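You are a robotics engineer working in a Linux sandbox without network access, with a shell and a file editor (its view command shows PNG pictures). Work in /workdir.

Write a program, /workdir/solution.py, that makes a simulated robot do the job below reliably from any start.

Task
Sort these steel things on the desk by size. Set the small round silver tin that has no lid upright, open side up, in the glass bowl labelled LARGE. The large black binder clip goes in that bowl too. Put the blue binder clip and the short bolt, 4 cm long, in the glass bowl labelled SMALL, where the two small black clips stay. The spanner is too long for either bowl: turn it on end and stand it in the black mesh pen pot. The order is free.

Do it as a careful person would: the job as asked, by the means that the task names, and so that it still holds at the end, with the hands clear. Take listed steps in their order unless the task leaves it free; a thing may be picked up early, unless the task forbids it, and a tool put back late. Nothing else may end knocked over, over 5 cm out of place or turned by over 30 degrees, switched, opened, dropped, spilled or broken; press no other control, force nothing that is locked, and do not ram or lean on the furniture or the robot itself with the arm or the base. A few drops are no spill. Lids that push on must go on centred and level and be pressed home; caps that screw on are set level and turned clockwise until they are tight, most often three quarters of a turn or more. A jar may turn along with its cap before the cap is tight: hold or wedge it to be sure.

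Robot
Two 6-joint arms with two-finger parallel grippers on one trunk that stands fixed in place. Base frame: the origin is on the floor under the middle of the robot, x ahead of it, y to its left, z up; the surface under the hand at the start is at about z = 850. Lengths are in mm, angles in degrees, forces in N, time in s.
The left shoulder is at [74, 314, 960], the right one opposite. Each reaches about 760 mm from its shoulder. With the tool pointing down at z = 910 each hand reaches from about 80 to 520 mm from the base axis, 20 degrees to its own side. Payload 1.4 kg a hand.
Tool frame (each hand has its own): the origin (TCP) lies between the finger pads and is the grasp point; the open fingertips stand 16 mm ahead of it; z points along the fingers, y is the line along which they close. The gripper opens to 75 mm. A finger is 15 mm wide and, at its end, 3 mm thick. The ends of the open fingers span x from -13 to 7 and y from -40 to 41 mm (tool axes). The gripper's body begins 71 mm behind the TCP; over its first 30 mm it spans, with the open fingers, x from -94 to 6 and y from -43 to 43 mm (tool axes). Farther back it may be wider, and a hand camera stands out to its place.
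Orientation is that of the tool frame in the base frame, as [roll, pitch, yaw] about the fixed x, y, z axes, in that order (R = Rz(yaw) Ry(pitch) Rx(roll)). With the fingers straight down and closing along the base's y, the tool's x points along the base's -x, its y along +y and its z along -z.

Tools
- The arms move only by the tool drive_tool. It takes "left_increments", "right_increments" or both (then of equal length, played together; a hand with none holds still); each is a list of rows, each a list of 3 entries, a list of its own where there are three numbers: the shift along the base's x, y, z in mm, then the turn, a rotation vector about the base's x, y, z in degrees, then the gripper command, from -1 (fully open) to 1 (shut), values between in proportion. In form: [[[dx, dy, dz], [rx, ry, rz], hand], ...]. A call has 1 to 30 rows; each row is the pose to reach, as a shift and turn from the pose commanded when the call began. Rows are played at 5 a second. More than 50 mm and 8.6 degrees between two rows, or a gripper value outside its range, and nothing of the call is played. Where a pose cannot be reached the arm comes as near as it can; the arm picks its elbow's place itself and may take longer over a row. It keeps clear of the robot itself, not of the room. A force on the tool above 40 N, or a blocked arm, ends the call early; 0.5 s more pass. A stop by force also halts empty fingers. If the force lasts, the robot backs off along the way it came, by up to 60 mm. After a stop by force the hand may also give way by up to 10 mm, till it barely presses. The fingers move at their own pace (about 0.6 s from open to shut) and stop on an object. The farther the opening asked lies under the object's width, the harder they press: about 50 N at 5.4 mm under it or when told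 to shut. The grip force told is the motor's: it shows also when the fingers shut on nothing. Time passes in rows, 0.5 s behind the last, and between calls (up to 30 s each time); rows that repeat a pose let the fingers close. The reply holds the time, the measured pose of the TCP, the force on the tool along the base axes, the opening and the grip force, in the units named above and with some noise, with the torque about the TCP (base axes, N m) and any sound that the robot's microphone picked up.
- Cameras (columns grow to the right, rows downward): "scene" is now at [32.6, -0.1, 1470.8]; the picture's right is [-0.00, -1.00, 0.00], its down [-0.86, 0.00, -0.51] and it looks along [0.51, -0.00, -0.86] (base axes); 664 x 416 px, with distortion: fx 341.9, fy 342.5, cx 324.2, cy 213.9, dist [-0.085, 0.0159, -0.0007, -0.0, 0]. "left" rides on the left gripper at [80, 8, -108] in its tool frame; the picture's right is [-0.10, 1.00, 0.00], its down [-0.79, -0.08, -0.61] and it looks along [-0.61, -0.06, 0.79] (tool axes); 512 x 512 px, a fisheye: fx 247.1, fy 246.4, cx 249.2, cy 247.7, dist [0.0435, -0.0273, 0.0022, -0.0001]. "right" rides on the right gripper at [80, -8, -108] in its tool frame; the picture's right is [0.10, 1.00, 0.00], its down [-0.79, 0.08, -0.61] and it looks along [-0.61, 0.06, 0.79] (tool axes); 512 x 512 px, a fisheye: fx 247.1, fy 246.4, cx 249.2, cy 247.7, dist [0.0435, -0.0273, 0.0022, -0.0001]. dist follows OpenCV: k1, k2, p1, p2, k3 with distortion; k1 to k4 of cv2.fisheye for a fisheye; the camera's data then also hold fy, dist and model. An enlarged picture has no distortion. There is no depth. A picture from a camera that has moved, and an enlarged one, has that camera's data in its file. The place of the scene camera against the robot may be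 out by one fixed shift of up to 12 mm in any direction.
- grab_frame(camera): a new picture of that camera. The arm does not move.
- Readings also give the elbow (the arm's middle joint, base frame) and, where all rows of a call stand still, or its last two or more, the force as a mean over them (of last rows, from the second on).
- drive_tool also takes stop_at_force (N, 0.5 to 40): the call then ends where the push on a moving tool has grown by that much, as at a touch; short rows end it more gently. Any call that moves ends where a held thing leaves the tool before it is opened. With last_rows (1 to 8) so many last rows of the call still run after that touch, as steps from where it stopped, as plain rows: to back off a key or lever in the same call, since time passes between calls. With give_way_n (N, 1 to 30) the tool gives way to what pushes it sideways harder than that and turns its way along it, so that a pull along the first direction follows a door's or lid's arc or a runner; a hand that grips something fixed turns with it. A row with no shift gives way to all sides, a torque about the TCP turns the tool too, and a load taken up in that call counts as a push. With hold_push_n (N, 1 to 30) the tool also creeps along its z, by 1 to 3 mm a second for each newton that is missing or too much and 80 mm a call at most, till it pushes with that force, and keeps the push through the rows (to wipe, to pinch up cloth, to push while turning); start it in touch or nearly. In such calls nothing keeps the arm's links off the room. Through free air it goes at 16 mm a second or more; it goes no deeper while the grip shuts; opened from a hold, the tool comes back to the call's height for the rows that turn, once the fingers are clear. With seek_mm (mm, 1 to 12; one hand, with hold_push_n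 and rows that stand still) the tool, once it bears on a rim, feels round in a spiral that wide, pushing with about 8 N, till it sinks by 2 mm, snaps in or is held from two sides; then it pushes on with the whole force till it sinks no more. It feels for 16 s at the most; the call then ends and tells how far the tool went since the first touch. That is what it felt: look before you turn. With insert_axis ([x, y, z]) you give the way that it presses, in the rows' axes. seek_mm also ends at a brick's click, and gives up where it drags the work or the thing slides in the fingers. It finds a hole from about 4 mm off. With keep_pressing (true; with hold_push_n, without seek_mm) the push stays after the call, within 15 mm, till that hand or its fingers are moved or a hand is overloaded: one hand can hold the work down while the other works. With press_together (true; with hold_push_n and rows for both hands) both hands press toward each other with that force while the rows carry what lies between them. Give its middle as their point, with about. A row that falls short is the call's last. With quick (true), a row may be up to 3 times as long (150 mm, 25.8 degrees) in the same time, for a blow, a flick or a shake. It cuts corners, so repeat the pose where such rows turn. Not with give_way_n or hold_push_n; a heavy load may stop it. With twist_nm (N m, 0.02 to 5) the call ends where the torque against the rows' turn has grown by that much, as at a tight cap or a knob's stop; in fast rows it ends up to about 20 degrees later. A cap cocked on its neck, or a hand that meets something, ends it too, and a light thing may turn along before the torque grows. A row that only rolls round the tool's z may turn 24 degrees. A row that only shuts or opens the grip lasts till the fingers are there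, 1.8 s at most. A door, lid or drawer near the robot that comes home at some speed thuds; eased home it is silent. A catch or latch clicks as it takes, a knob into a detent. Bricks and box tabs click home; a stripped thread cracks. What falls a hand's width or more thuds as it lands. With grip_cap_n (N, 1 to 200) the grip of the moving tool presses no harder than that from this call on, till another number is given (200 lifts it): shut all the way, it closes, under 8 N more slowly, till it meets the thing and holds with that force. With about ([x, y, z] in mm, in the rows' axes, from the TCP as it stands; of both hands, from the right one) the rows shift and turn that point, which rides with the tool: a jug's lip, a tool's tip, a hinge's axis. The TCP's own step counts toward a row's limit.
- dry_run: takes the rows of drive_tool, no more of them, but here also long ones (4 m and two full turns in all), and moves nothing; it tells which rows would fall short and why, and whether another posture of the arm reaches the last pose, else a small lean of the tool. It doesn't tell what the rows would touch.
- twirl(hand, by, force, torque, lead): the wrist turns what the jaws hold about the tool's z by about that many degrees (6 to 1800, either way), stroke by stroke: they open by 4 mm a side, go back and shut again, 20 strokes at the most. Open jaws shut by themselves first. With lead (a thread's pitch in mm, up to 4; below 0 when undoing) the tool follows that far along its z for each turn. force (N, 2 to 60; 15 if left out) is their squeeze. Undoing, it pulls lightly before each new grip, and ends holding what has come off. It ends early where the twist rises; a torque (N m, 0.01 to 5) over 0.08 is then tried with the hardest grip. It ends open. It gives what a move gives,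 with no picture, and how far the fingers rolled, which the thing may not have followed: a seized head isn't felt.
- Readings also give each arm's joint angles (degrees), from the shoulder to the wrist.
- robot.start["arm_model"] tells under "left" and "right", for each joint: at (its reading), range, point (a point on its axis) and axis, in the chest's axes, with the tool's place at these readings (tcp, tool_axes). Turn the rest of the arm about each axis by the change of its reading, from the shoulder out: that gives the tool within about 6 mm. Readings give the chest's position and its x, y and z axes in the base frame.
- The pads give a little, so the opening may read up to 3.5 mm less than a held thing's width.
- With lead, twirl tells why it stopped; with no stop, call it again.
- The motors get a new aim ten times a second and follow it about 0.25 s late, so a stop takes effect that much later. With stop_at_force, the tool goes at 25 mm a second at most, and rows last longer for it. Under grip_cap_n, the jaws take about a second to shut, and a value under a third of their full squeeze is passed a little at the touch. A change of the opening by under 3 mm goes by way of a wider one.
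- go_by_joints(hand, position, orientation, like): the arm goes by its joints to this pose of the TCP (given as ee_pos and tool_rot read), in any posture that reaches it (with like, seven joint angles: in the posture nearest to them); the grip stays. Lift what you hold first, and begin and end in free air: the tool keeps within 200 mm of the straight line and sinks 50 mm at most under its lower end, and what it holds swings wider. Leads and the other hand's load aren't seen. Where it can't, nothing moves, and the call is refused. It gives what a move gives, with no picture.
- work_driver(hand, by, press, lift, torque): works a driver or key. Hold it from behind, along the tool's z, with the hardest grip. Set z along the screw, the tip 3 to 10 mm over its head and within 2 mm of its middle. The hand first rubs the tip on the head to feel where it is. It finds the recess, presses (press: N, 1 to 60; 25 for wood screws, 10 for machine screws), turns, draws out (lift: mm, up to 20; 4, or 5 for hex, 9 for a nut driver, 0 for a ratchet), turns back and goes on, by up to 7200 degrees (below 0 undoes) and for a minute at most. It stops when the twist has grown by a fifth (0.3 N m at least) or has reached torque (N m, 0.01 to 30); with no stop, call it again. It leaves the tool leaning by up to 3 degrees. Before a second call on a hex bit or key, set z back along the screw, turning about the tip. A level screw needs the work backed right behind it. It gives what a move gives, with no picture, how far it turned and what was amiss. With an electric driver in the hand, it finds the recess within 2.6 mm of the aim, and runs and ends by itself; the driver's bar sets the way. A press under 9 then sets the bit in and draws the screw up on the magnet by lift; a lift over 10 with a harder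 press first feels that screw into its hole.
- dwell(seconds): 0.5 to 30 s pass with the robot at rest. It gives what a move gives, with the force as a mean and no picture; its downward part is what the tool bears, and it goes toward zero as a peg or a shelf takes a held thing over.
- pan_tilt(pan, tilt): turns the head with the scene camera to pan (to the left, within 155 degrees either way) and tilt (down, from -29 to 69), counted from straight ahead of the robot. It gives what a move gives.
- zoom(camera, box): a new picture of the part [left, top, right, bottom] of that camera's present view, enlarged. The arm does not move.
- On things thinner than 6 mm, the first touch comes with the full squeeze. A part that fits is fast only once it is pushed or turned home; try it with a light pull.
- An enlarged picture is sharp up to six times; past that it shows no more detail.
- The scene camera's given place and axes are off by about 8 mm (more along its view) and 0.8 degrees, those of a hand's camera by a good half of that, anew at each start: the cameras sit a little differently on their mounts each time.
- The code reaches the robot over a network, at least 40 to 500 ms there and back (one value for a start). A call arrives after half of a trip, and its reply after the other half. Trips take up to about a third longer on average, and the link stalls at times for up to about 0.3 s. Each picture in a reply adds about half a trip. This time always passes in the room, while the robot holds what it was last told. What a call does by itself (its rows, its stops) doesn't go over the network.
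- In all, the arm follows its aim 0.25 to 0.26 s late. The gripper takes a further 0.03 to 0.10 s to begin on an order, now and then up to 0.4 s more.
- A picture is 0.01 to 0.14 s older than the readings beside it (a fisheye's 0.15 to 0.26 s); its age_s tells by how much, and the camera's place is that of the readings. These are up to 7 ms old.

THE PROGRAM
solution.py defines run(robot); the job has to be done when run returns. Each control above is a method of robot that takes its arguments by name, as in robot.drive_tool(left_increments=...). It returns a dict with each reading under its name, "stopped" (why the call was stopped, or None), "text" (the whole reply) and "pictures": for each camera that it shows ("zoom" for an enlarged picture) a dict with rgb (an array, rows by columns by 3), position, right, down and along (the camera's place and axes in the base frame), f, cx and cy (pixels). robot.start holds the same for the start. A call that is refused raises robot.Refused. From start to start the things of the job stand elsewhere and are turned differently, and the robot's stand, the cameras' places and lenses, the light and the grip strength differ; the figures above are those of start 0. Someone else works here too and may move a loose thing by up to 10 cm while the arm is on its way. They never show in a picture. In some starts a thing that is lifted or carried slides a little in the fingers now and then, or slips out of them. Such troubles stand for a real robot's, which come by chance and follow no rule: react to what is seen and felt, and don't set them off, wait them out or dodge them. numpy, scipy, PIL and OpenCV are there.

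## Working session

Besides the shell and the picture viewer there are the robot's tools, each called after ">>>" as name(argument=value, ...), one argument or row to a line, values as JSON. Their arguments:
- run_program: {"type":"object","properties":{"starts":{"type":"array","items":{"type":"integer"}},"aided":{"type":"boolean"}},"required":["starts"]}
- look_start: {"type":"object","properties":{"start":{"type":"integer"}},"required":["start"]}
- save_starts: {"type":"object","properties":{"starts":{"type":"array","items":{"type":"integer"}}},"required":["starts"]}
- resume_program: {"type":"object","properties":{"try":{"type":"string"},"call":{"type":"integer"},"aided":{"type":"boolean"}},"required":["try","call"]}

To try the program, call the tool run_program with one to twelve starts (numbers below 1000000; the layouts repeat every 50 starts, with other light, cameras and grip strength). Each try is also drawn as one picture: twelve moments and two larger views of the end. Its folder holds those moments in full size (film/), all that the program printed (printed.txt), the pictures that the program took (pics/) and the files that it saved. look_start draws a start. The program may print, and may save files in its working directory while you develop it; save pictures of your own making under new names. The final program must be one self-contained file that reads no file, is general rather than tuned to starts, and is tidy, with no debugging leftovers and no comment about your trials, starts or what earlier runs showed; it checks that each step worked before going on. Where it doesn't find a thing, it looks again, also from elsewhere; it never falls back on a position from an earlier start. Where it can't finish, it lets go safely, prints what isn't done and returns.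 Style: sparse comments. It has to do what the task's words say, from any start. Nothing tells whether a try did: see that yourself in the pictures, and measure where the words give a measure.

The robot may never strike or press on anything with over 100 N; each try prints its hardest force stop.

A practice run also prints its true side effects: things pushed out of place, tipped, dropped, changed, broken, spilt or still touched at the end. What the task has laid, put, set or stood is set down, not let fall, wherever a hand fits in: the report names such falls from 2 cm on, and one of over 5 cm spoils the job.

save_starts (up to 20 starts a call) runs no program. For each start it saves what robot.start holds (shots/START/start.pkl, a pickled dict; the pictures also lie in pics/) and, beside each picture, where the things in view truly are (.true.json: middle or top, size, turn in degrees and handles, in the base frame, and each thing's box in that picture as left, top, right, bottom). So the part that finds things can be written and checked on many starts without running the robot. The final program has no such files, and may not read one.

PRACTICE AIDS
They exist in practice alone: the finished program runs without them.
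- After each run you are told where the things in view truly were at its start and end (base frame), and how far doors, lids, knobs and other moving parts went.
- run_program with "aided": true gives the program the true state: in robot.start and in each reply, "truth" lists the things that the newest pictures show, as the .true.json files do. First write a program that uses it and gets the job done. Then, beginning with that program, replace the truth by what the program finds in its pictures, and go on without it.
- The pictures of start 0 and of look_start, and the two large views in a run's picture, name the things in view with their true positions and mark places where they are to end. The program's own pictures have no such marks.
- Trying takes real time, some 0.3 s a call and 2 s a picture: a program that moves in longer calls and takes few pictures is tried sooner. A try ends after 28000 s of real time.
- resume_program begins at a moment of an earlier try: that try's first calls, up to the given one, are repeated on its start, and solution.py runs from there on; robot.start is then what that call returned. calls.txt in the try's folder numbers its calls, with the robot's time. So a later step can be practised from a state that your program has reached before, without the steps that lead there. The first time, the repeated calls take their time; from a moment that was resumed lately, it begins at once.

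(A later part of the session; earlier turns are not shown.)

```bash
cd /workdir; cat src/p6_job.py
```

```text
# ---------------------------------------------------------------- the job

GOALS = {"tin": "LARGE", "large clip": "LARGE", "blue clip": "SMALL", "bolt": "SMALL", "spanner": "pot"}
SQUEEZE = {"tin": 25, "large clip": 30, "blue clip": 25, "bolt": 35, "spanner": 30}
ATTEMPTS = 6
SEARCHES = 3
ROUNDS = 30


class Job:
    def __init__(self, robot):
        self.robot, self.desk = robot, Desk(robot)
        self.arms = {side: Arm(robot, side, self.desk) for side in ("left", "right")}
        self.places, self.contents, self.done = {}, {}, set()
        self.attempts, self.failed = dict.fromkeys(GOALS, 0), {kind: [] for kind in GOALS}
        self.misses, self.doubted, self.upturned = dict.fromkeys(GOALS, 0), set(), False

    def use(self, arm):
        """Gives one arm the desk to itself."""
        for other in self.arms.values():
            if other is not arm:
                other.park()
        return arm

    def carrier(self):
        return next((arm for arm in self.arms.values() if arm.load is not None), None)

    def loose(self):
        """The kinds that are neither in their place nor in a hand."""
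        held = self.carrier() and self.carrier().load.kind
        return [kind for kind in GOALS if kind not in self.done and kind != held]

    def pending(self):
        """The kinds that are still worth a try, those that were not found last."""
        return sorted((kind for kind in self.loose() if self.attempts[kind] < ATTEMPTS and self.misses[kind] < SEARCHES),
                      key=self.misses.get)

    # looking

    def survey(self):
        self.use(None)
        self.desk.survey(self.loose())
        self.desk.filled &= "spanner" not in self.desk.things
        truth_check(self)  #D

    def prepare(self):
        """Calibrates the arms and tells the bowls apart: SMALL is the one that holds the black clips."""
        for side, arm in self.arms.items():
            if not arm.calibrated:
                self.use(arm).calibrate()
            self.inspect(side)
        large, small = sorted(self.arms, key=lambda side: self.contents[side].black)
        self.places = {"SMALL": small, "LARGE": large, "pot": "pot"}

    def track(self, view, place):
        """Updates a vessel's place from a picture."""
        known = self.desk.vessels[place]
        found = fit_rim(view, known)
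        note("  rim", place, (found.at - known.at)[:2].round(1), round(found.score, 2), round(found.seen, 2))  #D
        if found.seen > 0.3 and found.score < 0.35:
            self.doubt(place, f"the rim of a {known.kind} is not where it was")
        elif found.seen > 0.3:
            known.at = found.at

    def doubt(self, subject, complaint):
        """Asks for a new survey, unless the last one has already found the subject where it is now taken to be."""
        at = {**self.desk.vessels, **self.desk.things}[subject].at
        if not any(name == subject and np.linalg.norm(at - place) < 6 for name, place in self.doubted):
            self.doubted.add((subject, tuple(at)))
            raise Setback(complaint)

    def inspect(self, place):
        """Looks into a bowl from above and notes what lies in it."""
        arm, bowl = self.use(self.arms[place]), self.desk.vessels[place]
        arm.open(STROKE)
        q = arm.viewpoint(bowl.at, 200, np.arange(-140, 141, 20))
        if q is None:
            raise Setback("no view into a bowl was found")
        arm.travel(q)
        view = arm.look()
        self.track(view, place)
        self.contents[place] = Contents(view, bowl)
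        note("  inspect", place, round(self.contents[place].tin.score, 2), self.contents[place].black)  #D
        return self.contents[place]

    def heap(self, place):
        """What lies in a vessel, as obstacles; a bowl that has moved is looked into again."""
        if place == "pot":
            return []
        if np.linalg.norm(self.contents[place].at - self.desk.vessels[place].at) > 4 and self.carrier() is None:
            self.inspect(place)
        return self.contents[place].placed(self.desk.vessels[place].at)

    def confirm(self, kind):
        """Looks whether a thing is in its vessel."""
        place = self.places[GOALS[kind]]
        if place == "pot":
            self.use(None)
            sign = self.desk.pot_change() if self.desk.filled else 0
        else:
            before, now = self.contents[place], self.inspect(place)
            sign = now.tin.score if kind == "tin" else now.change(before)
        note("  sign", kind, sign)  #D
        if sign > SIGNS[kind]:
            self.done.add(kind)
            self.upturned |= kind == "tin" and not self.contents[place].hollow
        return kind in self.done

    def search(self, kind):
        """Looks for what the scene camera does not find: in its vessel, then over the desk with the hand cameras."""
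        desk = self.desk
        if self.confirm(kind):
            return
        for side in sorted(self.arms, key=lambda side: side != self.places[GOALS[kind]]):
            arm, bowl = self.arms[side], desk.vessels[side].at
            out = np.array([0, 130 * arm.sign, 0])
            for target in (bowl + out / 3 + [60, 0, 0], desk.vessels["pot"].at + [60, 0, 0], bowl + out - [90, 0, 0], bowl - [130, 0, 0]):
                q = arm.viewpoint(target, 240, np.arange(-140, 141, 20))
                if q is not None:
                    self.use(arm).travel(q)
                    desk.find_things(arm.look(), [kind])
                    if kind in desk.things:
                        return
        self.misses[kind] += 1

    def check_vessels(self, arm):
        """Makes sure, by the scene camera and by the hand's, that the vessels are still where the map has them."""
        desk = self.desk
        hand = arm.look()
        scene = desk.enlarge(np.mean([vessel.at for vessel in desk.vessels.values()], 0) + 60 * UP, 0.42).moved(desk.error)
        scene.hide(arm.outline(), 6)
        keep("check", scene, *desk.vessels.values())  #D
        for place, vessel in desk.vessels.items():
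            steep = unit(vessel.at + vessel.height * UP - hand.eye)[2] < -0.5
            fits = [fit for fit in (fit_rim(view, vessel) for view in [scene, hand][:1 + steep]) if fit.seen > 0.3]
            note("  vessel", place, steep, [(round(f.score, 2), round(f.seen, 2), round(np.linalg.norm(f.at - vessel.at), 1)) for f in fits])  #D
            if fits and max(fit.score for fit in fits) < 0.33:
                self.doubt(place, f"the rim of a {vessel.kind} is not where it was")

    def check_neighbours(self, view, target):
        """Makes sure that what lies near a thing is still where the map has it."""
        for thing in self.desk.things.values():
            if thing is not target and np.linalg.norm(thing.at - target.at) < 120 + thing.reach:
                fit = self.desk.measure(view, thing, 5, 5)
                note("  near", thing.kind, round(fit.score, 2), round(fit.seen, 2))  #D
                if fit.seen > 0.8 and fit.score < 0.12:
                    self.doubt(thing.kind, f"the {thing.kind} is not where it was")

    # moving things

    def hover(self, arm, p, R, height):
        """Brings the hand over a pose, first above the vessels and then as low as is safe, and looks."""
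        q = arm.solve(p, R)[0][0]
        for extra in (0, 15, 30, 50, 75):
            low = arm.column(q, p[2] + height + extra)[-1]
            points = carried(arm.body(), *arm.poses(low))
            if clearance(points, self.desk.obstacles())[0] > 13:
                break
        high = arm.column(low, p[2] + height + extra + DESK + CRUISE - points[..., 2].min())[-1]
        self.use(arm).travel(high)
        self.check_vessels(arm)
        arm.descend(low)
        return arm.look()

    def plan(self, thing):
        """The arm and the move that take a thing, or else push it to where it can be taken."""
        place = self.places[GOALS[thing.kind]]
        for arms in ([arm for side, arm in self.arms.items() if place in (side, "pot")], self.arms.values()):
            plan = plan_transfer(arms, thing, self.desk.vessels[place], self.heap(place), self.desk.obstacles(),
                                 self.failed[thing.kind])
            if plan is not None:
                note("pick", thing.kind, plan[0].side, describe(plan[1]), "->", describe(plan[2]))  #D
                return plan[:2]
        plan = plan_nudge(self.arms.values(), thing, self.desk)
        if plan is None:
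            raise Setback(f"no way to move the {thing.kind} was found")
        note("nudge", thing.kind, plan[0].side, describe(plan[1]), plan[1].stroke)  #D
        return plan

    def reach(self, kind):
        """Looks at a thing from close by and lowers the open fingers onto it; gives the arm and its move."""
        desk = self.desk
        for _ in range(3):
            thing = desk.things[kind]
            arm, move = self.plan(thing)
            self.use(arm).open(move.opening)
            view = self.hover(arm, move.p, move.R, max(42, 105 - (move.R @ arm.mount[0])[2]))
            seen = desk.measure(view, thing, 16, 14)
            note("  seen", (seen.at - thing.at)[:2].round(1), round(seen.yaw - thing.yaw, 1), round(seen.score, 2), round(seen.seen, 2))  #D
            keep("hover", view, seen)  #D
            if seen.score < 0.8 * LEAST_FIT[kind]:
                self.failed[kind] += [move.R] * (self.attempts[kind] > 1)
                raise Setback(f"the {kind} is not where it was")
            self.check_neighbours(view, thing)
            desk.things[kind] = seen
            if np.linalg.norm(seen.at - thing.at) < 7 and abs(seen.yaw - thing.yaw) < 8:
                break
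        else:
            raise Setback(f"the {kind} could not be pinned down")
        twist = turn((seen.yaw - thing.yaw) * UP)
        move.p, move.R = seen.at + twist @ (move.p - thing.at), twist @ move.R
        arm.settle(move.p, move.R)
        short = arm.lower(move.p, move.R, 0 if kind == "tin" else 5)
        note("  down", round(short, 1), (arm.pose()[0] - move.p).round(1), turn_between(arm.pose()[1], move.R).round(1))  #D
        if short > 4.5:
            self.failed[kind].append(move.R)
            raise Setback(f"the fingers met something over the {kind}")
        return arm, move

    def pick(self, kind):
        arm, move = self.reach(kind)
        if move.load is None:
            arm.sweep(move.stroke)
            raise Setback(f"the {kind} had to be pushed into the open")
        arm.shut(SQUEEZE[kind])
        note("  width", arm.width)  #D
        if not -4.5 < arm.width - move.load.width < 5.5:
            arm.open(move.opening)
            self.failed[kind].append(move.R)
            raise Setback(f"the grip on the {kind} failed")
        arm.load, arm.load.source = move.load, (arm.pose()[0], move.R)
        del self.desk.things[kind]
        arm.rise(30, 0.3)
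        self.check_grip(arm)

    def check_grip(self, arm):
        if not arm.holding():
            raise Setback(f"the {arm.load.kind} is no longer in the fingers")

    def deliver(self, arm):
        desk, kind = self.desk, arm.load.kind
        place = self.places[GOALS[kind]]
        vessel = desk.vessels[place]
        release = plan_release(arm, arm.load, vessel, self.heap(place), desk.obstacles())
        if release is None:
            self.failed[kind].append(arm.load.source[1])
            self.put_back(arm)
            raise Setback(f"no way to set the {kind} down was found")
        before = vessel.at
        bottom = carried(arm.body(), release.p, release.R)[:, 2].min()
        view = self.hover(arm, release.p, release.R, DESK + vessel.height + 24 - bottom)
        self.check_grip(arm)
        keep("over", view)  #D
        if place == "pot":  #D
            keep("overpot", desk.enlarge(vessel.at + 170 * UP, 0.3).moved(desk.error), vessel)  #D
        self.track(view, place)
        p = release.p + vessel.at - before
        arm.settle(p, release.R)
        short = arm.lower(p, release.R, 6 if place == "pot" else 0)
        note("  set", describe(release), round(short, 1), (arm.pose()[0] - p).round(1), turn_between(arm.pose()[1], release.R).round(1), arm.width)  #D
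        self.check_grip(arm)
        if short > (25 if place == "pot" else 12):
            raise Setback(f"the {kind} met something on its way down")
        arm.open(release.opening)
        arm.load = None
        if place == "pot":
            arm.back_off()
            arm.rise(25)
            desk.filled = True
        else:
            arm.climb(DESK + vessel.height + 40)
        if not self.confirm(kind):
            raise Setback(f"the {kind} was not seen in its place")

    def put_back(self, arm):
        """Sets what the hand holds down where it was taken."""
        p, R = arm.load.source
        self.hover(arm, p, R, 42)
        arm.settle(p, R)
        if arm.lower(p, R) > 15:
            raise Setback(f"the {arm.load.kind} could not be put back")
        arm.open(arm.width + 14)
        arm.load = None
        arm.climb(p[2] + 60)

    def recover(self):
        """Gets the hands out of wherever they are; what is still held stays held."""
        for arm in self.arms.values():
            if not arm.parked:
                arm.read(self.robot.dwell(seconds=0.5))
                if arm.load is not None and not arm.holding():
                    arm.load = None
                arm.climb(arm.pose()[0][2] + 60)
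                if arm.load is None:
                    arm.open(STROKE)

    def work(self):
        """One round: map the desk and move one thing."""
        self.survey()
        if not self.places:
            self.prepare()
            self.survey()
        arm = self.carrier()
        kind = arm.load.kind if arm else self.pending()[0]
        if arm is None and kind not in self.desk.things:
            self.search(kind)
            if kind not in self.desk.things:
                return
        self.attempts[kind] += 1
        if arm is None:
            self.pick(kind)
        elif self.attempts[kind] % 3 == 0:
            self.failed[kind].append(arm.load.source[1])
            self.put_back(arm)
            raise Setback(f"the {kind} needs another grip")
        self.deliver(self.carrier())

    def finish(self):
        for _ in range(3):
            try:
                if self.carrier() is not None:
                    self.put_back(self.carrier())
                self.use(None)
                break
            except (Setback, self.robot.Refused) as trouble:
                print(f"Clearing the hands: {trouble}.")
        for kind in GOALS:
            if kind not in self.done:
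                print(f"Not done: the {kind} has not been seen in its place.")
        if self.upturned:
            print("Not done: the tin does not stand open side up.")

    def run(self):
        troubled = False
        for _ in range(ROUNDS):
            try:
                if troubled:
                    self.recover()
                troubled = False
                if self.carrier() is None and not self.pending():
                    break
                self.work()
            except (Setback, self.robot.Refused) as trouble:
                print(f"Looking again: {trouble}.")
                troubled = True
        self.finish()


def run(robot):
    robot = Recorder(robot)  #D
    Job(robot).run()
    robot.finish()  #D
```

```bash
cd /workdir; cat src/p4_arm.py
```

```text
# ---------------------------------------------------------------- the arms

# joint zeros (6), base shift (3), camera shift (3) and turn (3), give of four joints per N m
SPREAD = np.array([1.5, 1.5, 1.5, 4, 1.5, 4, 15, 15, 10, 5, 5, 5, 0.6, 0.6, 0.6, 0.08, 0.1, 0.3, 0.6])
TYPICAL = np.concatenate([np.zeros(15), [0.1, 0.15, 0.4, 0.8]])
LINK_MASSES = (1.5, 1.0, 0.45, 0.4, 0.75)
CRUISE = 112
# the arm does not follow its aim well with the elbow or the wrist nearly in line
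SINGULAR = np.array([[0, 0], [0, 0], [29, 0], [0, 0], [10, -10], [0, 0]])


def retreat(R):
    """The shifts by which the hand leaves a standing thing."""
    return np.array([up * UP - back * R[..., 2] for back, up in ((10, 4), (20, 9), (30, 16), (36, 30), (40, 55))])


class Arm:
    """One arm. Poses are true poses on the map; joint angles are as the motors read them."""

    def __init__(self, robot, side, desk):
        self.robot, self.side, self.desk = robot, side, desk
        self.sign = 1 if side == "left" else -1
        self.chain = Chain(robot.start["arm_model"][side], np.array(robot.start["chest position"]))
        self.limits = self.chain.limits + SINGULAR
        self.read(robot.start)
        self.aim, self.opening, self.load, self.parked = self.q, STROKE, None, False
        camera, (p, R) = View(robot.start["pictures"][side]), self.reported
        self.mount = R.T @ (camera.eye - p), R.T @ camera.axes
        self.fit, self.sightings, self.tips, self.calibrated = TYPICAL.copy(), [], None, False

    def read(self, reply):
        self.reported = (np.array(reply[f"{self.side}_ee_pos"]),
                         Rotation.from_euler("xyz", reply[f"{self.side}_tool_rot"], degrees=True).as_matrix())
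        self.q = self.chain.inverse(*self.reported, np.array(reply[f"{self.side}_joint angles"])[JOINTS])[0][0]
        self.width = reply[f"{self.side}_width"]

    # kinematics

    def offsets(self, q, fit):
        """How far the joints truly stand from their readings."""
        tcp, tool, pivots, axes = self.chain.forward(q)
        centres = [(pivots[:, 1] + pivots[:, 2]) / 2, (pivots[:, 2] + pivots[:, 3]) / 2, pivots[:, 3], pivots[:, 4],
                   (pivots[:, 5] + tcp) / 2 - 20 * tool[:, :, 0]]
        torque = np.zeros((len(tcp), 6))
        for link, (mass, centre) in enumerate(zip(LINK_MASSES, centres), 2):
            moment = np.cross(centre[:, None] - pivots[:, :link], -UP) * mass * 9.81e-3
            torque[:, :link] += (moment * axes[:, :link]).sum(2)
        return fit[:6] + torque * np.pad(fit[15:], 1)

    def poses(self, q, fit=None):
        fit = self.fit if fit is None else fit
        p, R = self.chain.forward(q + self.offsets(q, fit))[:2]
        return p + fit[6:9], R

    def pose(self):
        return [part[0] for part in self.poses(self.q)]

    def camera_mount(self, fit):
        return self.mount[0] + fit[9:12], turn(fit[12:15]) @ self.mount[1]

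    def solve(self, p, R, seed=None, weight=4.0):
        """Joint angles for true poses, and how many degrees each keeps from the limits (below 0: out of reach)."""
        limits = self.limits + self.offsets(self.q, self.fit).T + [1.5, -1.5]
        q, short = self.chain.inverse(p - self.fit[6:9], R, seed, limits, weight)
        q = q - self.offsets(q - self.fit[:6], self.fit)
        spare = np.minimum(q - self.limits[:, 0], self.limits[:, 1] - q).min(1)
        return q, np.where(short < 0.5, spare, -short)

    def holding(self):
        return -5 < self.width - self.load.width < 6

    def body(self):
        points = hand_points(round(self.width))
        return points if self.load is None else np.vstack([points, self.load.points])

    def hulls(self, q):
        """The hand and its load as convex parts on the map."""
        hulls = hand_hulls(self.width) + ([] if self.load is None else self.load.hulls)
        return [carried(hull, *self.poses(q))[0] for hull in hulls]

    def outline(self):
        """The whole arm as convex parts on the map."""
        pivots = self.chain.forward(self.q + self.offsets(self.q, self.fit))[2][0] + self.fit[6:9]
        girth = block(*[(-42, 42)] * 3)
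        links = [np.vstack([a + girth, b + girth]) for a, b in zip(pivots[1:-1], pivots[2:])]
        return [*links, carried(CAMERA_HULL, *self.pose()), *self.hulls(self.q)]

    # motion

    def play(self, path, **options):
        """Sends joint aims as rows."""
        self.parked = False
        path = np.clip(np.atleast_2d(path), *(self.chain.limits + 0.9 * SINGULAR + [0.5, -0.5]).T)
        for first in range(0, len(path), 28):
            part = path[first:first + 28]
            p, R = self.chain.forward(np.vstack([self.aim, part]))[:2]
            rows = [[(p[k] - p[0]).tolist(), turn_between(R[k], R[0]).tolist(), 1 - 2 * self.opening / STROKE]
                    for k in range(1, len(p))]
            reply = self.robot.drive_tool(**{f"{self.side}_increments": rows}, **options)
            self.read(reply)
            self.aim = self.q if reply["stopped"] else part[-1]
            if reply["stopped"]:
                raise Setback(f"the {self.side} arm stopped: {reply['stopped']}")
            if any("out of reach" in key for key in reply) and np.linalg.norm(self.reported[0] - p[-1]) > 25:
                self.follow(self.q, 0.5)
                raise Setback(f"the {self.side} arm fell short of its aim")

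    def follow(self, path, pace=1.0):
        """Moves the aim through a joint path at an even speed, easing in and out."""
        path = np.vstack([self.aim, path])
        path = np.vstack([np.linspace(a, b, int(np.abs(b - a).max()) + 2)[1:] for a, b in zip(path[:-1], path[1:])])
        path = np.vstack([self.aim, path])
        p, R = self.chain.forward(path)[:2]
        lengths = np.maximum.reduce([np.linalg.norm(np.diff(p, axis=0), axis=1) / 36, np.abs(np.diff(path, axis=0)).max(1) / 7,
                                     np.linalg.norm(turn_between(R[1:], R[:-1]), axis=1) / 7])
        clock = np.append(0, np.cumsum(lengths + 1e-9)) / pace
        count = int(clock[-1] + 0.5) + 1 + 2 * (clock[-1] > 2)
        speed = np.minimum(np.minimum(np.arange(count), np.arange(count)[::-1]) * 0.3 + 0.4, 1)
        moments = np.cumsum(speed) / speed.sum() * clock[-1]
        self.play(np.column_stack([np.interp(moments, clock, joint) for joint in path.T]))

    def column(self, q, top):
        """The joint path straight up from a posture; where a joint runs out, the hand leans."""
        p, R = (part[0] for part in self.poses(q))
        heights = np.arange(top - p[2], 0, -15)[::-1]
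        if not len(heights):
            return q[None]
        return np.vstack([q, self.solve(p + heights[:, None] * UP, R, q, 0.3)[0]])

    def rise(self, height, pace=0.5):
        self.follow(self.column(self.q, self.pose()[0][2] + height), pace)

    def climb(self, top):
        """Rises straight up out of a tight place, in steps that are corrected sideways."""
        p, R = self.pose()
        for step in (6, 10, 14):
            self.steer(np.append(p[:2], min(self.pose()[0][2] + step, top)), R)
        self.rise(max(top - self.pose()[0][2], 0.0))

    def back_off(self):
        """Draws the open fingers back and up from a thing that stands between them."""
        p, R = self.pose()
        self.follow(self.solve(p + retreat(R), R, self.q, 1.0)[0] + self.aim - self.q, 0.3)

    def route(self, goal):
        """Up, across and down, no higher than it takes to stay well clear of everything."""
        ends, body, ways = self.poses(np.array([self.q, goal]))[0][:, 2], self.body(), []
        least = CRUISE if self.load is None and np.abs(goal - self.q).max() > 12 else 30
        for top in (0, *(ends.max() + np.array([0, 20, 40, 65, 90, 120, 160, 200, 250]))):
            up, down = self.column(self.q, top), self.column(goal, top)[::-1]
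            across = np.linspace(up[-1], down[0], int(np.abs(down[0] - up[-1]).max() / 1.5) + 2)
            points = carried(body, *self.poses(across))
            gap = min(clearance(points, self.desk.obstacles()).min(), points[..., 2].min() - DESK - least + 22)
            ways.append((gap, (up, across, down)))
            if gap > 22:
                break
        gap, way = max(ways, key=lambda way: way[0])
        if gap < 10:
            raise Setback(f"the {self.side} arm found no free way")
        return way

    def travel(self, goal):
        up, across, down = self.route(goal)
        pace = 1.0 if self.load is None else 0.7
        if len(up) > 1:
            self.follow(up, 0.7 * pace)
        self.follow(across, pace)
        if len(down) > 1:
            self.follow(down + (self.aim - self.q) / 2, 0.6 * pace)

    def descend(self, goal):
        down = self.column(goal, self.pose()[0][2])[::-1]
        self.follow(down + (self.aim - self.q) / 2, 0.5)

    def steer(self, p, R):
        """Moves the aim by what the hand still lacks of a pose."""
        self.follow(self.aim + self.solve(p, R, self.q, 0.5)[0] - self.q, 0.4)

    def settle(self, p, R):
        """Brings the hand over a point; its height matters little."""
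        for _ in range(5):
            at = self.pose()[0]
            if np.linalg.norm((p - at)[:2]) < 1.5:
                break
            self.steer(np.append(p[:2], at[2]), R)

    def lower(self, p, R, feel=0.0):
        """Sinks straight down to a pose, and on by feel, unless the hand meets something; tells how far above it stays.

        Friction lets the aim run ahead of the hand, so a halt well above the pose has to last to count as a touch.
        """
        stalled, slack = 0.0, 14.0
        for _ in range(70):
            height = self.pose()[0][2] - p[2]
            lag = self.pose()[0][2] - self.poses(self.aim)[0][0, 2]
            if stalled > 3.5 + 4 * max(height - 1, 0) and lag > feel - 1 or stalled > 6 and lag > slack + 6 or height + feel < 0.8:
                break
            step = min(np.clip(0.6 * (height - 6), 2, 15), max(height + feel, 1.2), 15 if stalled < 1 else 3)
            self.steer(p + (height - step) * UP, R)
            sunk = height - (self.pose()[0][2] - p[2])
            if sunk > 0.4 * step:
                stalled, slack = 0.0, max(slack, lag)
            else:
                stalled += step - sunk
            note("   lower", round(step, 1), round(sunk, 1), round(lag, 1), (self.pose()[0] - p).round(1), turn_between(self.pose()[1], R).round(1), level=2)  #D
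        at, axes = self.pose()
        self.follow(self.solve(at - (1.5 + 0.7 * feel) * UP, axes, self.q, 0.5)[0])
        return self.pose()[0][2] - p[2]

    def sweep(self, stroke):
        """Slides the fingertips just over the desk, and back a little."""
        p, R = self.pose()
        for part in (*np.linspace(0, 1, 9), 0.85):
            self.steer(p + 1.5 * UP + part * stroke, R)

    def open(self, opening):
        if self.opening != opening:
            self.opening = opening
            self.play(self.aim)

    def shut(self, force):
        self.opening = 0.0
        self.play([self.aim] * 4, grip_cap_n=force)

    def park(self):
        if self.parked:
            return
        if not self.desk.vessels:
            self.rise(max(0.0, DESK + 170 - self.pose()[0][2]), 0.8)
        goal = self.solve(np.array([272, 512 * self.sign, DESK + 170]), attitude(45 * self.sign, 15))[0][0]
        self.travel(goal)
        self.parked = True

    # sight

    def place_camera(self, view, q, fit):
        (p,), (R,) = self.poses(q, fit)
        eye, axes = self.camera_mount(fit)
        other = copy.copy(view)
        other.eye, other.axes = p + R @ eye, R @ axes
        return other

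    def picture(self):
        """A picture of the hand camera at its best known place, with the hand masked out."""
        self.read(self.robot.dwell(seconds=0.5))
        view = View(self.robot.grab_frame(camera=self.side)["pictures"][self.side])
        R = view.axes @ self.mount[1].T
        q = self.chain.inverse(view.eye - R @ self.mount[0], R, self.q)[0][0]
        view = self.place_camera(view, q, self.fit)
        view.hide(self.hulls(q), 8 if self.calibrated else 16)
        view.q = q
        return view

    def look(self):
        """A picture registered on the map; each one that fits refines the arm's calibration."""
        view, atlas = self.picture(), self.desk.atlas
        placed, information, quality = atlas.register(view) if len(self.sightings) > 1 else (view, None, 0.0)
        if quality < 0.5 and len(self.sightings) < 4:
            errors = combinations((-4.5, 0, 4.5, 9), (-9, -4.5, 0, 4.5, 9)).T / (1 + len(self.sightings))
            guesses = [self.place_camera(view, view.q + [0, 0, 0, bend, 0, twist], self.fit) for bend, twist in errors]
            for guess in atlas.locate(guesses)[:4]:
                placed, information, quality = max((placed, information, quality), atlas.register(guess), key=lambda r: r[2])
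                if quality > 0.55:
                    break
        note("  look", self.side, round(quality, 2), (placed.eye - view.eye).round(1), turn_between(placed.axes, view.axes).round(1))  #D
        odd = self.calibrated and np.linalg.norm(turn_between(placed.axes, view.axes)) > 3
        if quality < 0.45 or (odd and quality < 0.7):
            return view
        spread = 4 * np.linalg.inv(information) + np.diag([0.5] * 3 + [0.15] * 3) ** 2
        self.sightings.append((view.q, placed.eye, placed.axes, np.linalg.cholesky(np.linalg.inv(spread)).T))
        self.refit()
        fitted = self.place_camera(view, view.q, self.fit)
        lever = self.poses(view.q)[0][0] - fitted.eye
        rest = placed.eye - fitted.eye + (placed.axes @ fitted.axes.T - np.eye(3)) @ lever
        effect = np.hstack([np.eye(3), np.radians(np.cross(np.eye(3), lever)).T])
        doubt = 4 * effect @ np.linalg.inv(information) @ effect.T
        self.fit[6:9] += np.clip(np.linalg.solve(np.eye(3) + 1.6 * doubt, rest), -4, 4)
        note("  rest", rest.round(1), level=2)  #D
        return placed

    def refit(self):
        q, eyes, axes, weights = (np.array(part) for part in zip(*self.sightings))
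        weights[-1] *= 1.5

        def misfit(x):
            fit = TYPICAL + x * SPREAD
            (p, R), (eye, mount) = self.poses(q, fit), self.camera_mount(fit)
            errors = np.hstack([p + R @ eye - eyes, turn_between(R @ mount, axes)])
            parts = [(weights @ errors[..., None]).ravel(), x]
            if self.tips is not None:
                view, pixels, points = self.tips
                view.eye, view.axes = eye, mount
                parts.append((view.project(points) - pixels).ravel() / 1.5)
            return np.concatenate(parts)

        result = least_squares(misfit, (self.fit - TYPICAL) / SPREAD, loss="soft_l1", f_scale=2.5)
        self.fit = TYPICAL + result.x * SPREAD
        note("  refit", len(q), round(result.cost), self.fit.round(1), level=2)  #D

    def find_tips(self, views):
        """The fingertips are where the part that stays dark in all pictures ends."""
        view = copy.copy(views[0])
        view.eye, view.axes = self.camera_mount(self.fit)
        lightest = np.max([v.bright - np.percentile(v.bright, 80) for v in views], 0)
        points, pixels = FINGERTIP + np.outer([-1, 1], [0, self.width / 2 + 1.5, 0]), []
        for column, row in np.rint(view.project(points)).astype(int):
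            window = cv2.resize(lightest[row - 25:row + 35, column - 25:column + 25], None, fx=4, fy=4)
            _, labels = cv2.connectedComponents(np.uint8(window < np.percentile(window, (4, 70)).mean()))
            cells = np.argwhere(labels == np.bincount(labels[-1], minlength=2)[1:].argmax() + 1)
            if not len(cells) or cells[0, 0] == 0:
                return
            pixels.append((cells[cells[:, 0] < cells[0, 0] + 6].mean(0)[::-1] - 1.5) / 4 + [column - 25, row - 25])
        note("  tips", (np.array(pixels) - view.project(points)).round(1).tolist())  #D
        self.tips = view, np.array(pixels), points
        self.refit()

    def viewpoint(self, target, height, yaws, margin=0.0):
        """A posture, higher than the vessels, from which the camera sees a place from as straight above as can be."""
        yaw, pitch, roll, dx, dy = combinations(yaws, (0, 12, 24, 36), (-25, 0, 25), (-180, -130, -90, -55, -25, 0),
                                                (-100, -50, 0, 50, 100))
        R, (eye, axes) = attitude(yaw, pitch, roll), self.camera_mount(self.fit)
        offset = np.column_stack([dx, dy, np.full_like(dx, height)])
        p = target + offset - R @ eye
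        sight = np.einsum("nij,ni->nj", R @ axes, -unit(offset))
        cost = np.hypot(dx, dy) + 0.4 * np.abs(roll) + 300 * np.maximum(np.abs(sight[:, 0]) - 0.4, 0)
        cost += 400 * np.maximum(np.abs(sight[:, 1] + 0.42) - 0.12, 0)
        for batch in np.array_split(np.argsort(cost), len(cost) // 150):
            q, spare = self.solve(p[batch], R[batch])
            points = carried(self.body(), p[batch] - margin * UP, R[batch])
            good = (spare > 4) & (clearance(points, self.desk.obstacles()) > 12) & (points[..., 2].min(1) > DESK + CRUISE)
            if good.any():
                return q[good.argmax()]
        return None

    def calibrate(self):
        """Looks at the desk from several postures until the arm's errors are known."""
        vessels = sorted((vessel.at for vessel in self.desk.vessels.values()), key=lambda at: -self.sign * at[1])
        near, middle, views = vessels[0], vessels[1], []
        stations = [((near + middle) / 2 - [70, 0, 0], 260, 0), (near - [70, 0, 0], 250, -80), (middle - [60, 0, 0], 240, 70),
                    (near - [20, 0, 0], 205, 0), (near - [130, 0, 0], 205, 75), (middle - [130, 0, 0], 205, -40),
                    (near - [100, 0, 0], 260, 30), (middle - [100, 0, 0], 270, 0)]
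        for target, height, twist in stations:
            ahead = target - self.chain.pivots[0]
            yaw = np.degrees(np.arctan2(ahead[1], ahead[0])) + self.sign * twist
            q = self.viewpoint(target, height, yaw + np.array([-12, 0, 12]), 0 if self.sightings else 28)
            if q is not None:
                self.travel(q)
                views.append(self.look())
            if len(self.sightings) >= 5:
                break
        if len(self.sightings) < 3:
            raise Setback(f"the {self.side} arm could not be calibrated")
        self.find_tips(views)
        self.calibrated = True
```

```bash
cd /workdir; cat src/p1_geom.py
```

```text
"""Sorts the steel things on the desk into the two glass bowls and the pen pot.

The scene camera maps the desk. Each arm is calibrated against that map with its hand camera,
grasps and set-downs are planned over a height map, and every step is checked by sight or touch.
Lengths are in mm and angles in degrees.
"""
import copy
import functools
import itertools

import cv2
import numpy as np
from scipy.ndimage import distance_transform_edt, gaussian_filter1d, map_coordinates
from scipy.optimize import least_squares
from scipy.spatial.transform import Rotation

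DESK = 850.0
UP = np.array([0.0, 0.0, 1.0])
DOWNWARD = np.diag([-1.0, 1.0, -1.0])
JOINTS = [0, 1, 3, 4, 5, 6]
STROKE = 75.0
FAR = 25.0


class Setback(Exception):
    """A step did not work out; the job goes on from a new look at the desk."""


# ---------------------------------------------------------------- geometry

def unit(v):
    v = np.asarray(v, float)
    return v / (np.linalg.norm(v, axis=-1, keepdims=True) + 1e-12)


def turn(vector):
    return Rotation.from_rotvec(np.asarray(vector, float), degrees=True).as_matrix()


def turn_between(to, start):
    return Rotation.from_matrix(to @ np.swapaxes(start, -1, -2)).as_rotvec(degrees=True)


def attitude(yaw, pitch=0.0, roll=0.0):
    """Tool axes with the fingers leaning by pitch toward the heading yaw and by roll to its left."""
    angles = np.stack(np.broadcast_arrays(yaw, roll, -np.asarray(pitch, float)), -1)
    return Rotation.from_euler("ZXY", angles, degrees=True).as_matrix() @ DOWNWARD


def carried(points, p, R):
    """Points of the tool frame in the base frame, for one pose or many."""
    return np.float32(points) @ np.float32(np.swapaxes(R, -1, -2)) + np.float32(p)[..., None, :]


def combinations(*values):
    return np.array(list(itertools.product(*values)), float).T


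def circle(centre, radius, count=24):
    angle = np.arange(count) * 2 * np.pi / count
    return np.asarray(centre, float) + radius * np.stack([np.cos(angle), np.sin(angle), 0 * angle], 1)


def drum(x, y, radius, bottom, top):
    return np.vstack([circle([x, y, bottom], radius), circle([x, y, top], radius)])


def block(xs, ys, zs):
    return combinations(xs, ys, zs).T


def along(start, end, spacing):
    count = int(np.linalg.norm(np.subtract(end, start)) / spacing) + 2
    return np.linspace(start, end, count)


def blur(image, sigma):
    return cv2.GaussianBlur(image, (0, 0), sigma)


def grow(mask, radius):
    size = 2 * int(round(radius)) + 1
    return cv2.dilate(mask.astype(np.uint8), cv2.getStructuringElement(cv2.MORPH_ELLIPSE, (size, size))) > 0


def opened(mask, size):
    return cv2.morphologyEx(mask.astype(np.uint8), cv2.MORPH_OPEN, np.ones((size, size))) > 0


def fill_hull(image, pixels, value):
    hull = cv2.convexHull(np.round(np.clip(pixels, -3000, 5000) * 16).astype(np.int32))
    cv2.fillConvexPoly(image, hull, value, shift=4)


def cast(points, eye, height=DESK):
    """Where the rays from eye through the points meet a level plane."""
    drop = np.maximum(eye[2] - points[..., 2:], 0.08 * (eye[2] - height))
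    return eye + (points - eye) * (eye[2] - height) / drop


class Grid:
    """A level raster whose columns run along x and rows along y."""

    def __init__(self, low, high, step):
        self.low, self.step = np.array(low[:2], float), step
        self.shape = tuple(np.round((np.array(high[:2]) - self.low)[::-1] / step).astype(int) + 1)

    @classmethod
    def around(cls, centre, reach, step):
        reach = np.ceil(reach / step) * step
        return cls(np.subtract(centre[:2], reach), np.add(centre[:2], reach), step)

    def points(self, height=DESK):
        rows, columns = np.indices(self.shape, np.float32)
        return np.dstack([self.low[0] + columns * self.step, self.low[1] + rows * self.step, 0 * rows + height])

    def cells(self, points):
        return (points[..., :2] - self.low) / self.step

    def place(self, cell):
        return np.append(self.low + np.asarray(cell) * self.step, DESK)

    def cover(self, hulls):
        mask = np.zeros(self.shape, np.uint8)
        for points in hulls:
            fill_hull(mask, self.cells(points), 1)
        return mask > 0

    def read(self, image, points):
        cells = np.rint(self.cells(points)).astype(np.int32)
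        return image[np.clip(cells[..., 1], 0, self.shape[0] - 1), np.clip(cells[..., 0], 0, self.shape[1] - 1)]


class Chain:
    """The nominal kinematics of one arm, for many postures at once."""

    def __init__(self, model, chest):
        self.start = np.array(model["at"])[JOINTS]
        self.limits = np.array(model["range"])[JOINTS]
        self.pivots = np.array(model["point"])[JOINTS] + chest
        self.axes = unit(np.array(model["axis"])[JOINTS])
        self.tcp = np.array(model["tcp"]) + chest
        self.tool = Rotation.from_matrix(np.array(model["tool_axes"]).T).as_matrix()

    def forward(self, q):
        q = np.atleast_2d(q)
        rotation, shift = np.tile(np.eye(3), (len(q), 1, 1)), np.zeros((len(q), 3))
        pivots, axes = [], []
        for joint in range(6):
            pivots.append(rotation @ self.pivots[joint] + shift)
            axes.append(rotation @ self.axes[joint])
            rotation = rotation @ turn((q[:, joint] - self.start[joint])[:, None] * self.axes[joint])
            shift = pivots[-1] - rotation @ self.pivots[joint]
        return rotation @ self.tcp + shift, rotation @ self.tool, np.stack(pivots, 1), np.stack(axes, 1)

    def seed(self, p, R):
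        radial = unit((p + R @ WRIST - self.pivots[0]) * [1, 1, 0])
        lean = np.degrees(np.arctan2((R[:, :, 2] * radial).sum(1), -R[:, 2, 2]))
        q = np.tile([0.0, 30.0, 75.0, 75.0, 90.0, 0.0], (len(p), 1))
        q[:, 0] = np.degrees(np.arctan2(radial[:, 1], radial[:, 0])) * self.axes[0, 2]
        q[:, 3] -= lean
        for joint, axis in ((4, 2), (5, 0)):
            _, now, _, axes = self.forward(q)
            have, want = now[:, :, axis], R[:, :, axis]
            q[:, joint] += np.degrees(np.arctan2((np.cross(have, want) * axes[:, joint]).sum(1), (have * want).sum(1)))
        return q

    def inverse(self, p, R, seed=None, limits=None, weight=4.0):
        """Joint angles for the poses, and how far each falls short, with a degree counted as weight mm."""
        p, R = np.reshape(p, (-1, 3)), np.reshape(R, (-1, 3, 3))
        count = max(len(p), len(R))
        p, R = np.broadcast_to(p, (count, 3)), np.broadcast_to(R, (count, 3, 3))
        low, high = (self.limits if limits is None else limits).T
        q = np.clip(self.seed(p, R) if seed is None else np.broadcast_to(seed, (count, 6)), low, high)
        for _ in range(14):
            at, tool, pivots, axes = self.forward(q)
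            error = np.hstack([p - at, weight * turn_between(R, tool)])
            if np.abs(error).max() < 0.01:
                break
            slope = np.concatenate([np.radians(np.cross(axes, at[:, None] - pivots)), weight * axes], 2)
            for _ in range(2):
                step = np.linalg.solve(slope @ slope.transpose(0, 2, 1) + 0.02 * np.eye(6), slope @ error[..., None])[..., 0]
                slope[((q <= low) & (step < 0)) | ((q >= high) & (step > 0))] = 0
            q = np.clip(q + step * np.minimum(1, 25 / (np.abs(step).max(1, keepdims=True) + 1e-9)), low, high)
        return q, np.linalg.norm(error, axis=1)


# ---------------------------------------------------------------- shapes

WRIST = np.array([-44.0, 0.0, -166.5])
FINGERTIP = np.array([6.7, 0.0, 15.0])


def finger_section(depth, opening, side):
    """The corners of one finger's cross section, at a depth behind its tip."""
    back = np.interp(depth, [0, 53, 76], [-4, -58, -94])
    thick = np.interp(depth, [0, 25, 70], [3, 7, 27])
    rib = max(back, -18)
    outline = [(7, 0), (7, thick), (rib, thick if rib > back else 3 + 0.12 * depth), (back, 3 + 0.12 * depth), (back, 0)]
    return np.array([(x, side * (opening / 2 + y), 16 - depth) for x, y in outline])


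def hand_hulls(opening):
    fingers = [np.vstack([finger_section(depth, opening, side) for depth in span])
               for side in (-1, 1) for span in ((0, 25), (25, 53), (53, 80))]
    return fingers + [block((-94, 7), (-opening / 2 - 28, opening / 2 + 28), (-62, -76)),
                      block((-94, 7), (-44, 44), (-66, -92)), drum(-44, 0, 30, -90, -140)]


CAMERA_HULL = block((0, 101), (-20, 20), (-97, -129))


@functools.lru_cache(maxsize=64)
def hand_points(opening):
    """Points on the outside of the gripper, its camera and the wrist, in the tool frame."""
    points = []
    for side, depth in itertools.product((-1, 1), (0, 4, 9, 15, 21, 27, 33, 39, 45, 51, 58, 66, 76)):
        corners = finger_section(depth, opening, side)
        points += [along(a, b, 9)[:-1] for a, b in zip(corners[:-1], corners[1:])] + [corners[-1:]]
    points.append(block(np.linspace(-94, 7, 7), np.linspace(-44, 44, 6), (-66, -92)))
    points += [circle([-44, 0, z], 34, 10) for z in (-110, -135, -160, -185)]
    points.append(block(np.linspace(-5, 70, 8), (-9, 9), (-109, -121)))
    points.append(block((69, 85, 101), (-20, 0, 20), (-97, -113, -129)))
    return np.unique(np.vstack(points).round(1), axis=0).astype(np.float32)


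class Shape:
    """A thing as convex parts, in a frame on the desk whose y is the line it is gripped along."""

    def __init__(self, colour, parts, width, flank, grips, wires=(), faces=(), holes=()):
        self.colour, self.parts, self.width, self.flank, self.grips = colour, parts, width, flank, grips
        self.wires, self.faces, self.holes = wires, faces, holes
        self.height = max(part[:, 2].max() for part in parts)
        corners = [along(a, b, 5) for part in parts if len(part) == 8 for a, b in itertools.combinations(part, 2)]
        body = np.vstack(corners + parts)
        points = np.vstack([body] + [along(a, b, 4) for wire in wires for a, b in zip(wire[:-1], wire[1:])])
        kept = np.unique(np.round(points / 4), axis=0, return_index=True)[1]
        self.points, self.solid = points[kept], kept < len(body)
        self.reach = np.linalg.norm(points[:, :2], axis=1).max()


def binder_clip(colour, scale):
    body = np.vstack([block([-10.5], (-16, 16), (0, 14)), block([11.5], (-16, 16), (3.5, 9))])
    half = np.array([(11, 5.5), (28, 2.6), (38, 6.8), (43, 4.8), (45, 0)])
    loop = np.vstack([half, half[-2::-1] * [1, -1]])
    wires = [np.column_stack([loop, np.interp(loop[:, 0], (11, 45), heights)]) for heights in ((8, 7), (4, 1))]
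    return Shape(colour, [body * scale], 32 * scale, 13 * scale, [-3 * scale, 3.5 * scale], [wire * scale for wire in wires])


def rod(start, end, radius, height):
    return drum(0, 0, radius, start, end)[:, [2, 0, 1]] + [0, 0, height]


SHAPES = {
    "tin": Shape("steel", [drum(0, 0, 20, 0, 19)], 40, 19, [0], faces=[circle([0, 0, 19], 19.3)]),
    "large clip": binder_clip("dark", 1.0),
    "blue clip": binder_clip("blue", 0.6),
    "bolt": Shape("steel", [rod(-21, -15.5, 6.4, 6)] + [rod(x, x + 12, 3.6, 5) for x in (-15.5, -3.5, 8.5)], 7.2, 8, [0, 5]),
    "spanner": Shape("steel", [drum(-76.5, 0, 10.3, 0, 9), block((-68, 36), (-6.3, 6.3), (2, 6.5)),
                               np.vstack([block([36], (-6.4, 6.4), (2, 6.5)), block([61], (-8.6, 8.6), (2, 6.5))]),
                               drum(73, 0, 14.3, 1, 7)], 12.6, 7, [-48, -40, 36, 44],
                     holes=[drum(-76.5, 0, 6, 5, 9), block((67, 90), (-6, 6), (1, 7))]),
}

# rim: radius, height above the desk, and the width of the dark line it draws
RIMS = {"bowl": (51.05, 54.5, 3.0), "pot": (38.5, 94.5, 4.5)}
# radius against height of the surface that is met from above
PROFILES = {"bowl": ([0, 22, 30, 37, 43, 47, 49, 49.5, 53], [6, 6, 7.5, 12, 20, 31, 43, 56, 56]),
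            "wall": ([0, 40, 43, 47, 49, 49.5, 53], [-1, -1, 20, 31, 43, 56, 56]),
            "pot": ([0, 35, 35.5, 41], [3, 3, 98, 98]),
            "tin": ([0, 20], [19, 19]),
            "filled pot": ([0, 58], [172, 172])}


def gap_table(radii, heights):
    """Signed distance to a round thing over height and radius, in steps of half a millimetre."""
    solid = np.arange(0, 200, 0.5)[:, None] < np.interp(np.arange(0, 85, 0.5), radii, heights, right=-1)
    return np.float32(distance_transform_edt(~solid) - distance_transform_edt(solid)) / 2


GAPS = {kind: gap_table(*profile) for kind, profile in PROFILES.items()}


class Thing:
    def __init__(self, kind, at, yaw=0.0, score=0.0):
        self.kind, self.at, self.yaw, self.score, self.seen = kind, np.array(at, float), yaw, score, 0.0
        if kind in PROFILES:
            self.reach, self.height = (values[-1] for values in PROFILES[kind])
        else:
            self.reach, self.height = SHAPES[kind].reach, SHAPES[kind].height

    def placed(self, points):
        return points @ turn(self.yaw * UP).T + self.at

    def hulls(self):
        if self.kind not in SHAPES:
            return [np.vstack([circle(self.at, min(self.reach, 45)), circle(self.at + self.height * UP, self.reach)])]
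        shape = SHAPES[self.kind]
        return [self.placed(part) for part in (*shape.parts, *shape.wires)]

    def gap(self, points):
        """How far the points are from the thing and from the space under it."""
        local = (points - self.at) @ turn(self.yaw * UP)
        if self.kind in GAPS:
            table = GAPS[self.kind]
            row, column = 2 * local[:, 2] + 0.5, 2 * np.hypot(local[:, 0], local[:, 1]) + 0.5
            return table[np.clip(row, 0, len(table) - 1).astype(int), np.minimum(column, table.shape[1] - 1).astype(int)]
        shape, gap = SHAPES[self.kind], np.inf
        for part in (*shape.parts, *shape.wires):
            outside = np.maximum(part.min(0) - 50 * UP - local, local - part.max(0))
            gap = np.minimum(gap, np.linalg.norm(np.maximum(outside, 0), axis=1) + np.minimum(outside.max(1), 0))
        return gap


class Heap:
    """Things of unknown shape: the cells that they cover, and a height that they stay under."""

    def __init__(self, grid, mask, height):
        self.grid, self.height = grid, height
        self.reach = max(grid.shape) * grid.step / 2
        self.at = self.middle = grid.place(np.array(grid.shape[::-1]) / 2)
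        outside, inside = (cv2.distanceTransform(np.uint8(m), cv2.DIST_L2, 5) for m in (~mask, mask))
        self.distance = (np.minimum(outside, 1e3) - inside) * grid.step

    def gap(self, points):
        beside, above = self.grid.read(self.distance, points + self.middle - self.at), points[:, 2] - DESK - self.height
        return np.hypot(np.maximum(beside, 0), np.maximum(above, 0)) + np.minimum(np.maximum(beside, above), 0)


def clearance(points, obstacles):
    """The least gap between each set of points and the obstacles, up to FAR."""
    flat = points.reshape(-1, 3)
    gaps = np.full(len(flat), FAR, np.float32)
    for obstacle in obstacles:
        near = np.flatnonzero(flat[:, 2] < obstacle.at[2] + obstacle.height + FAR)
        for axis in (0, 1):
            near = near[np.abs(flat[near, axis] - obstacle.at[axis]) < obstacle.reach + FAR]
        gaps[near] = np.minimum(gaps[near], obstacle.gap(flat[near]))
    return gaps.reshape(points.shape[:-1]).min(-1)
```

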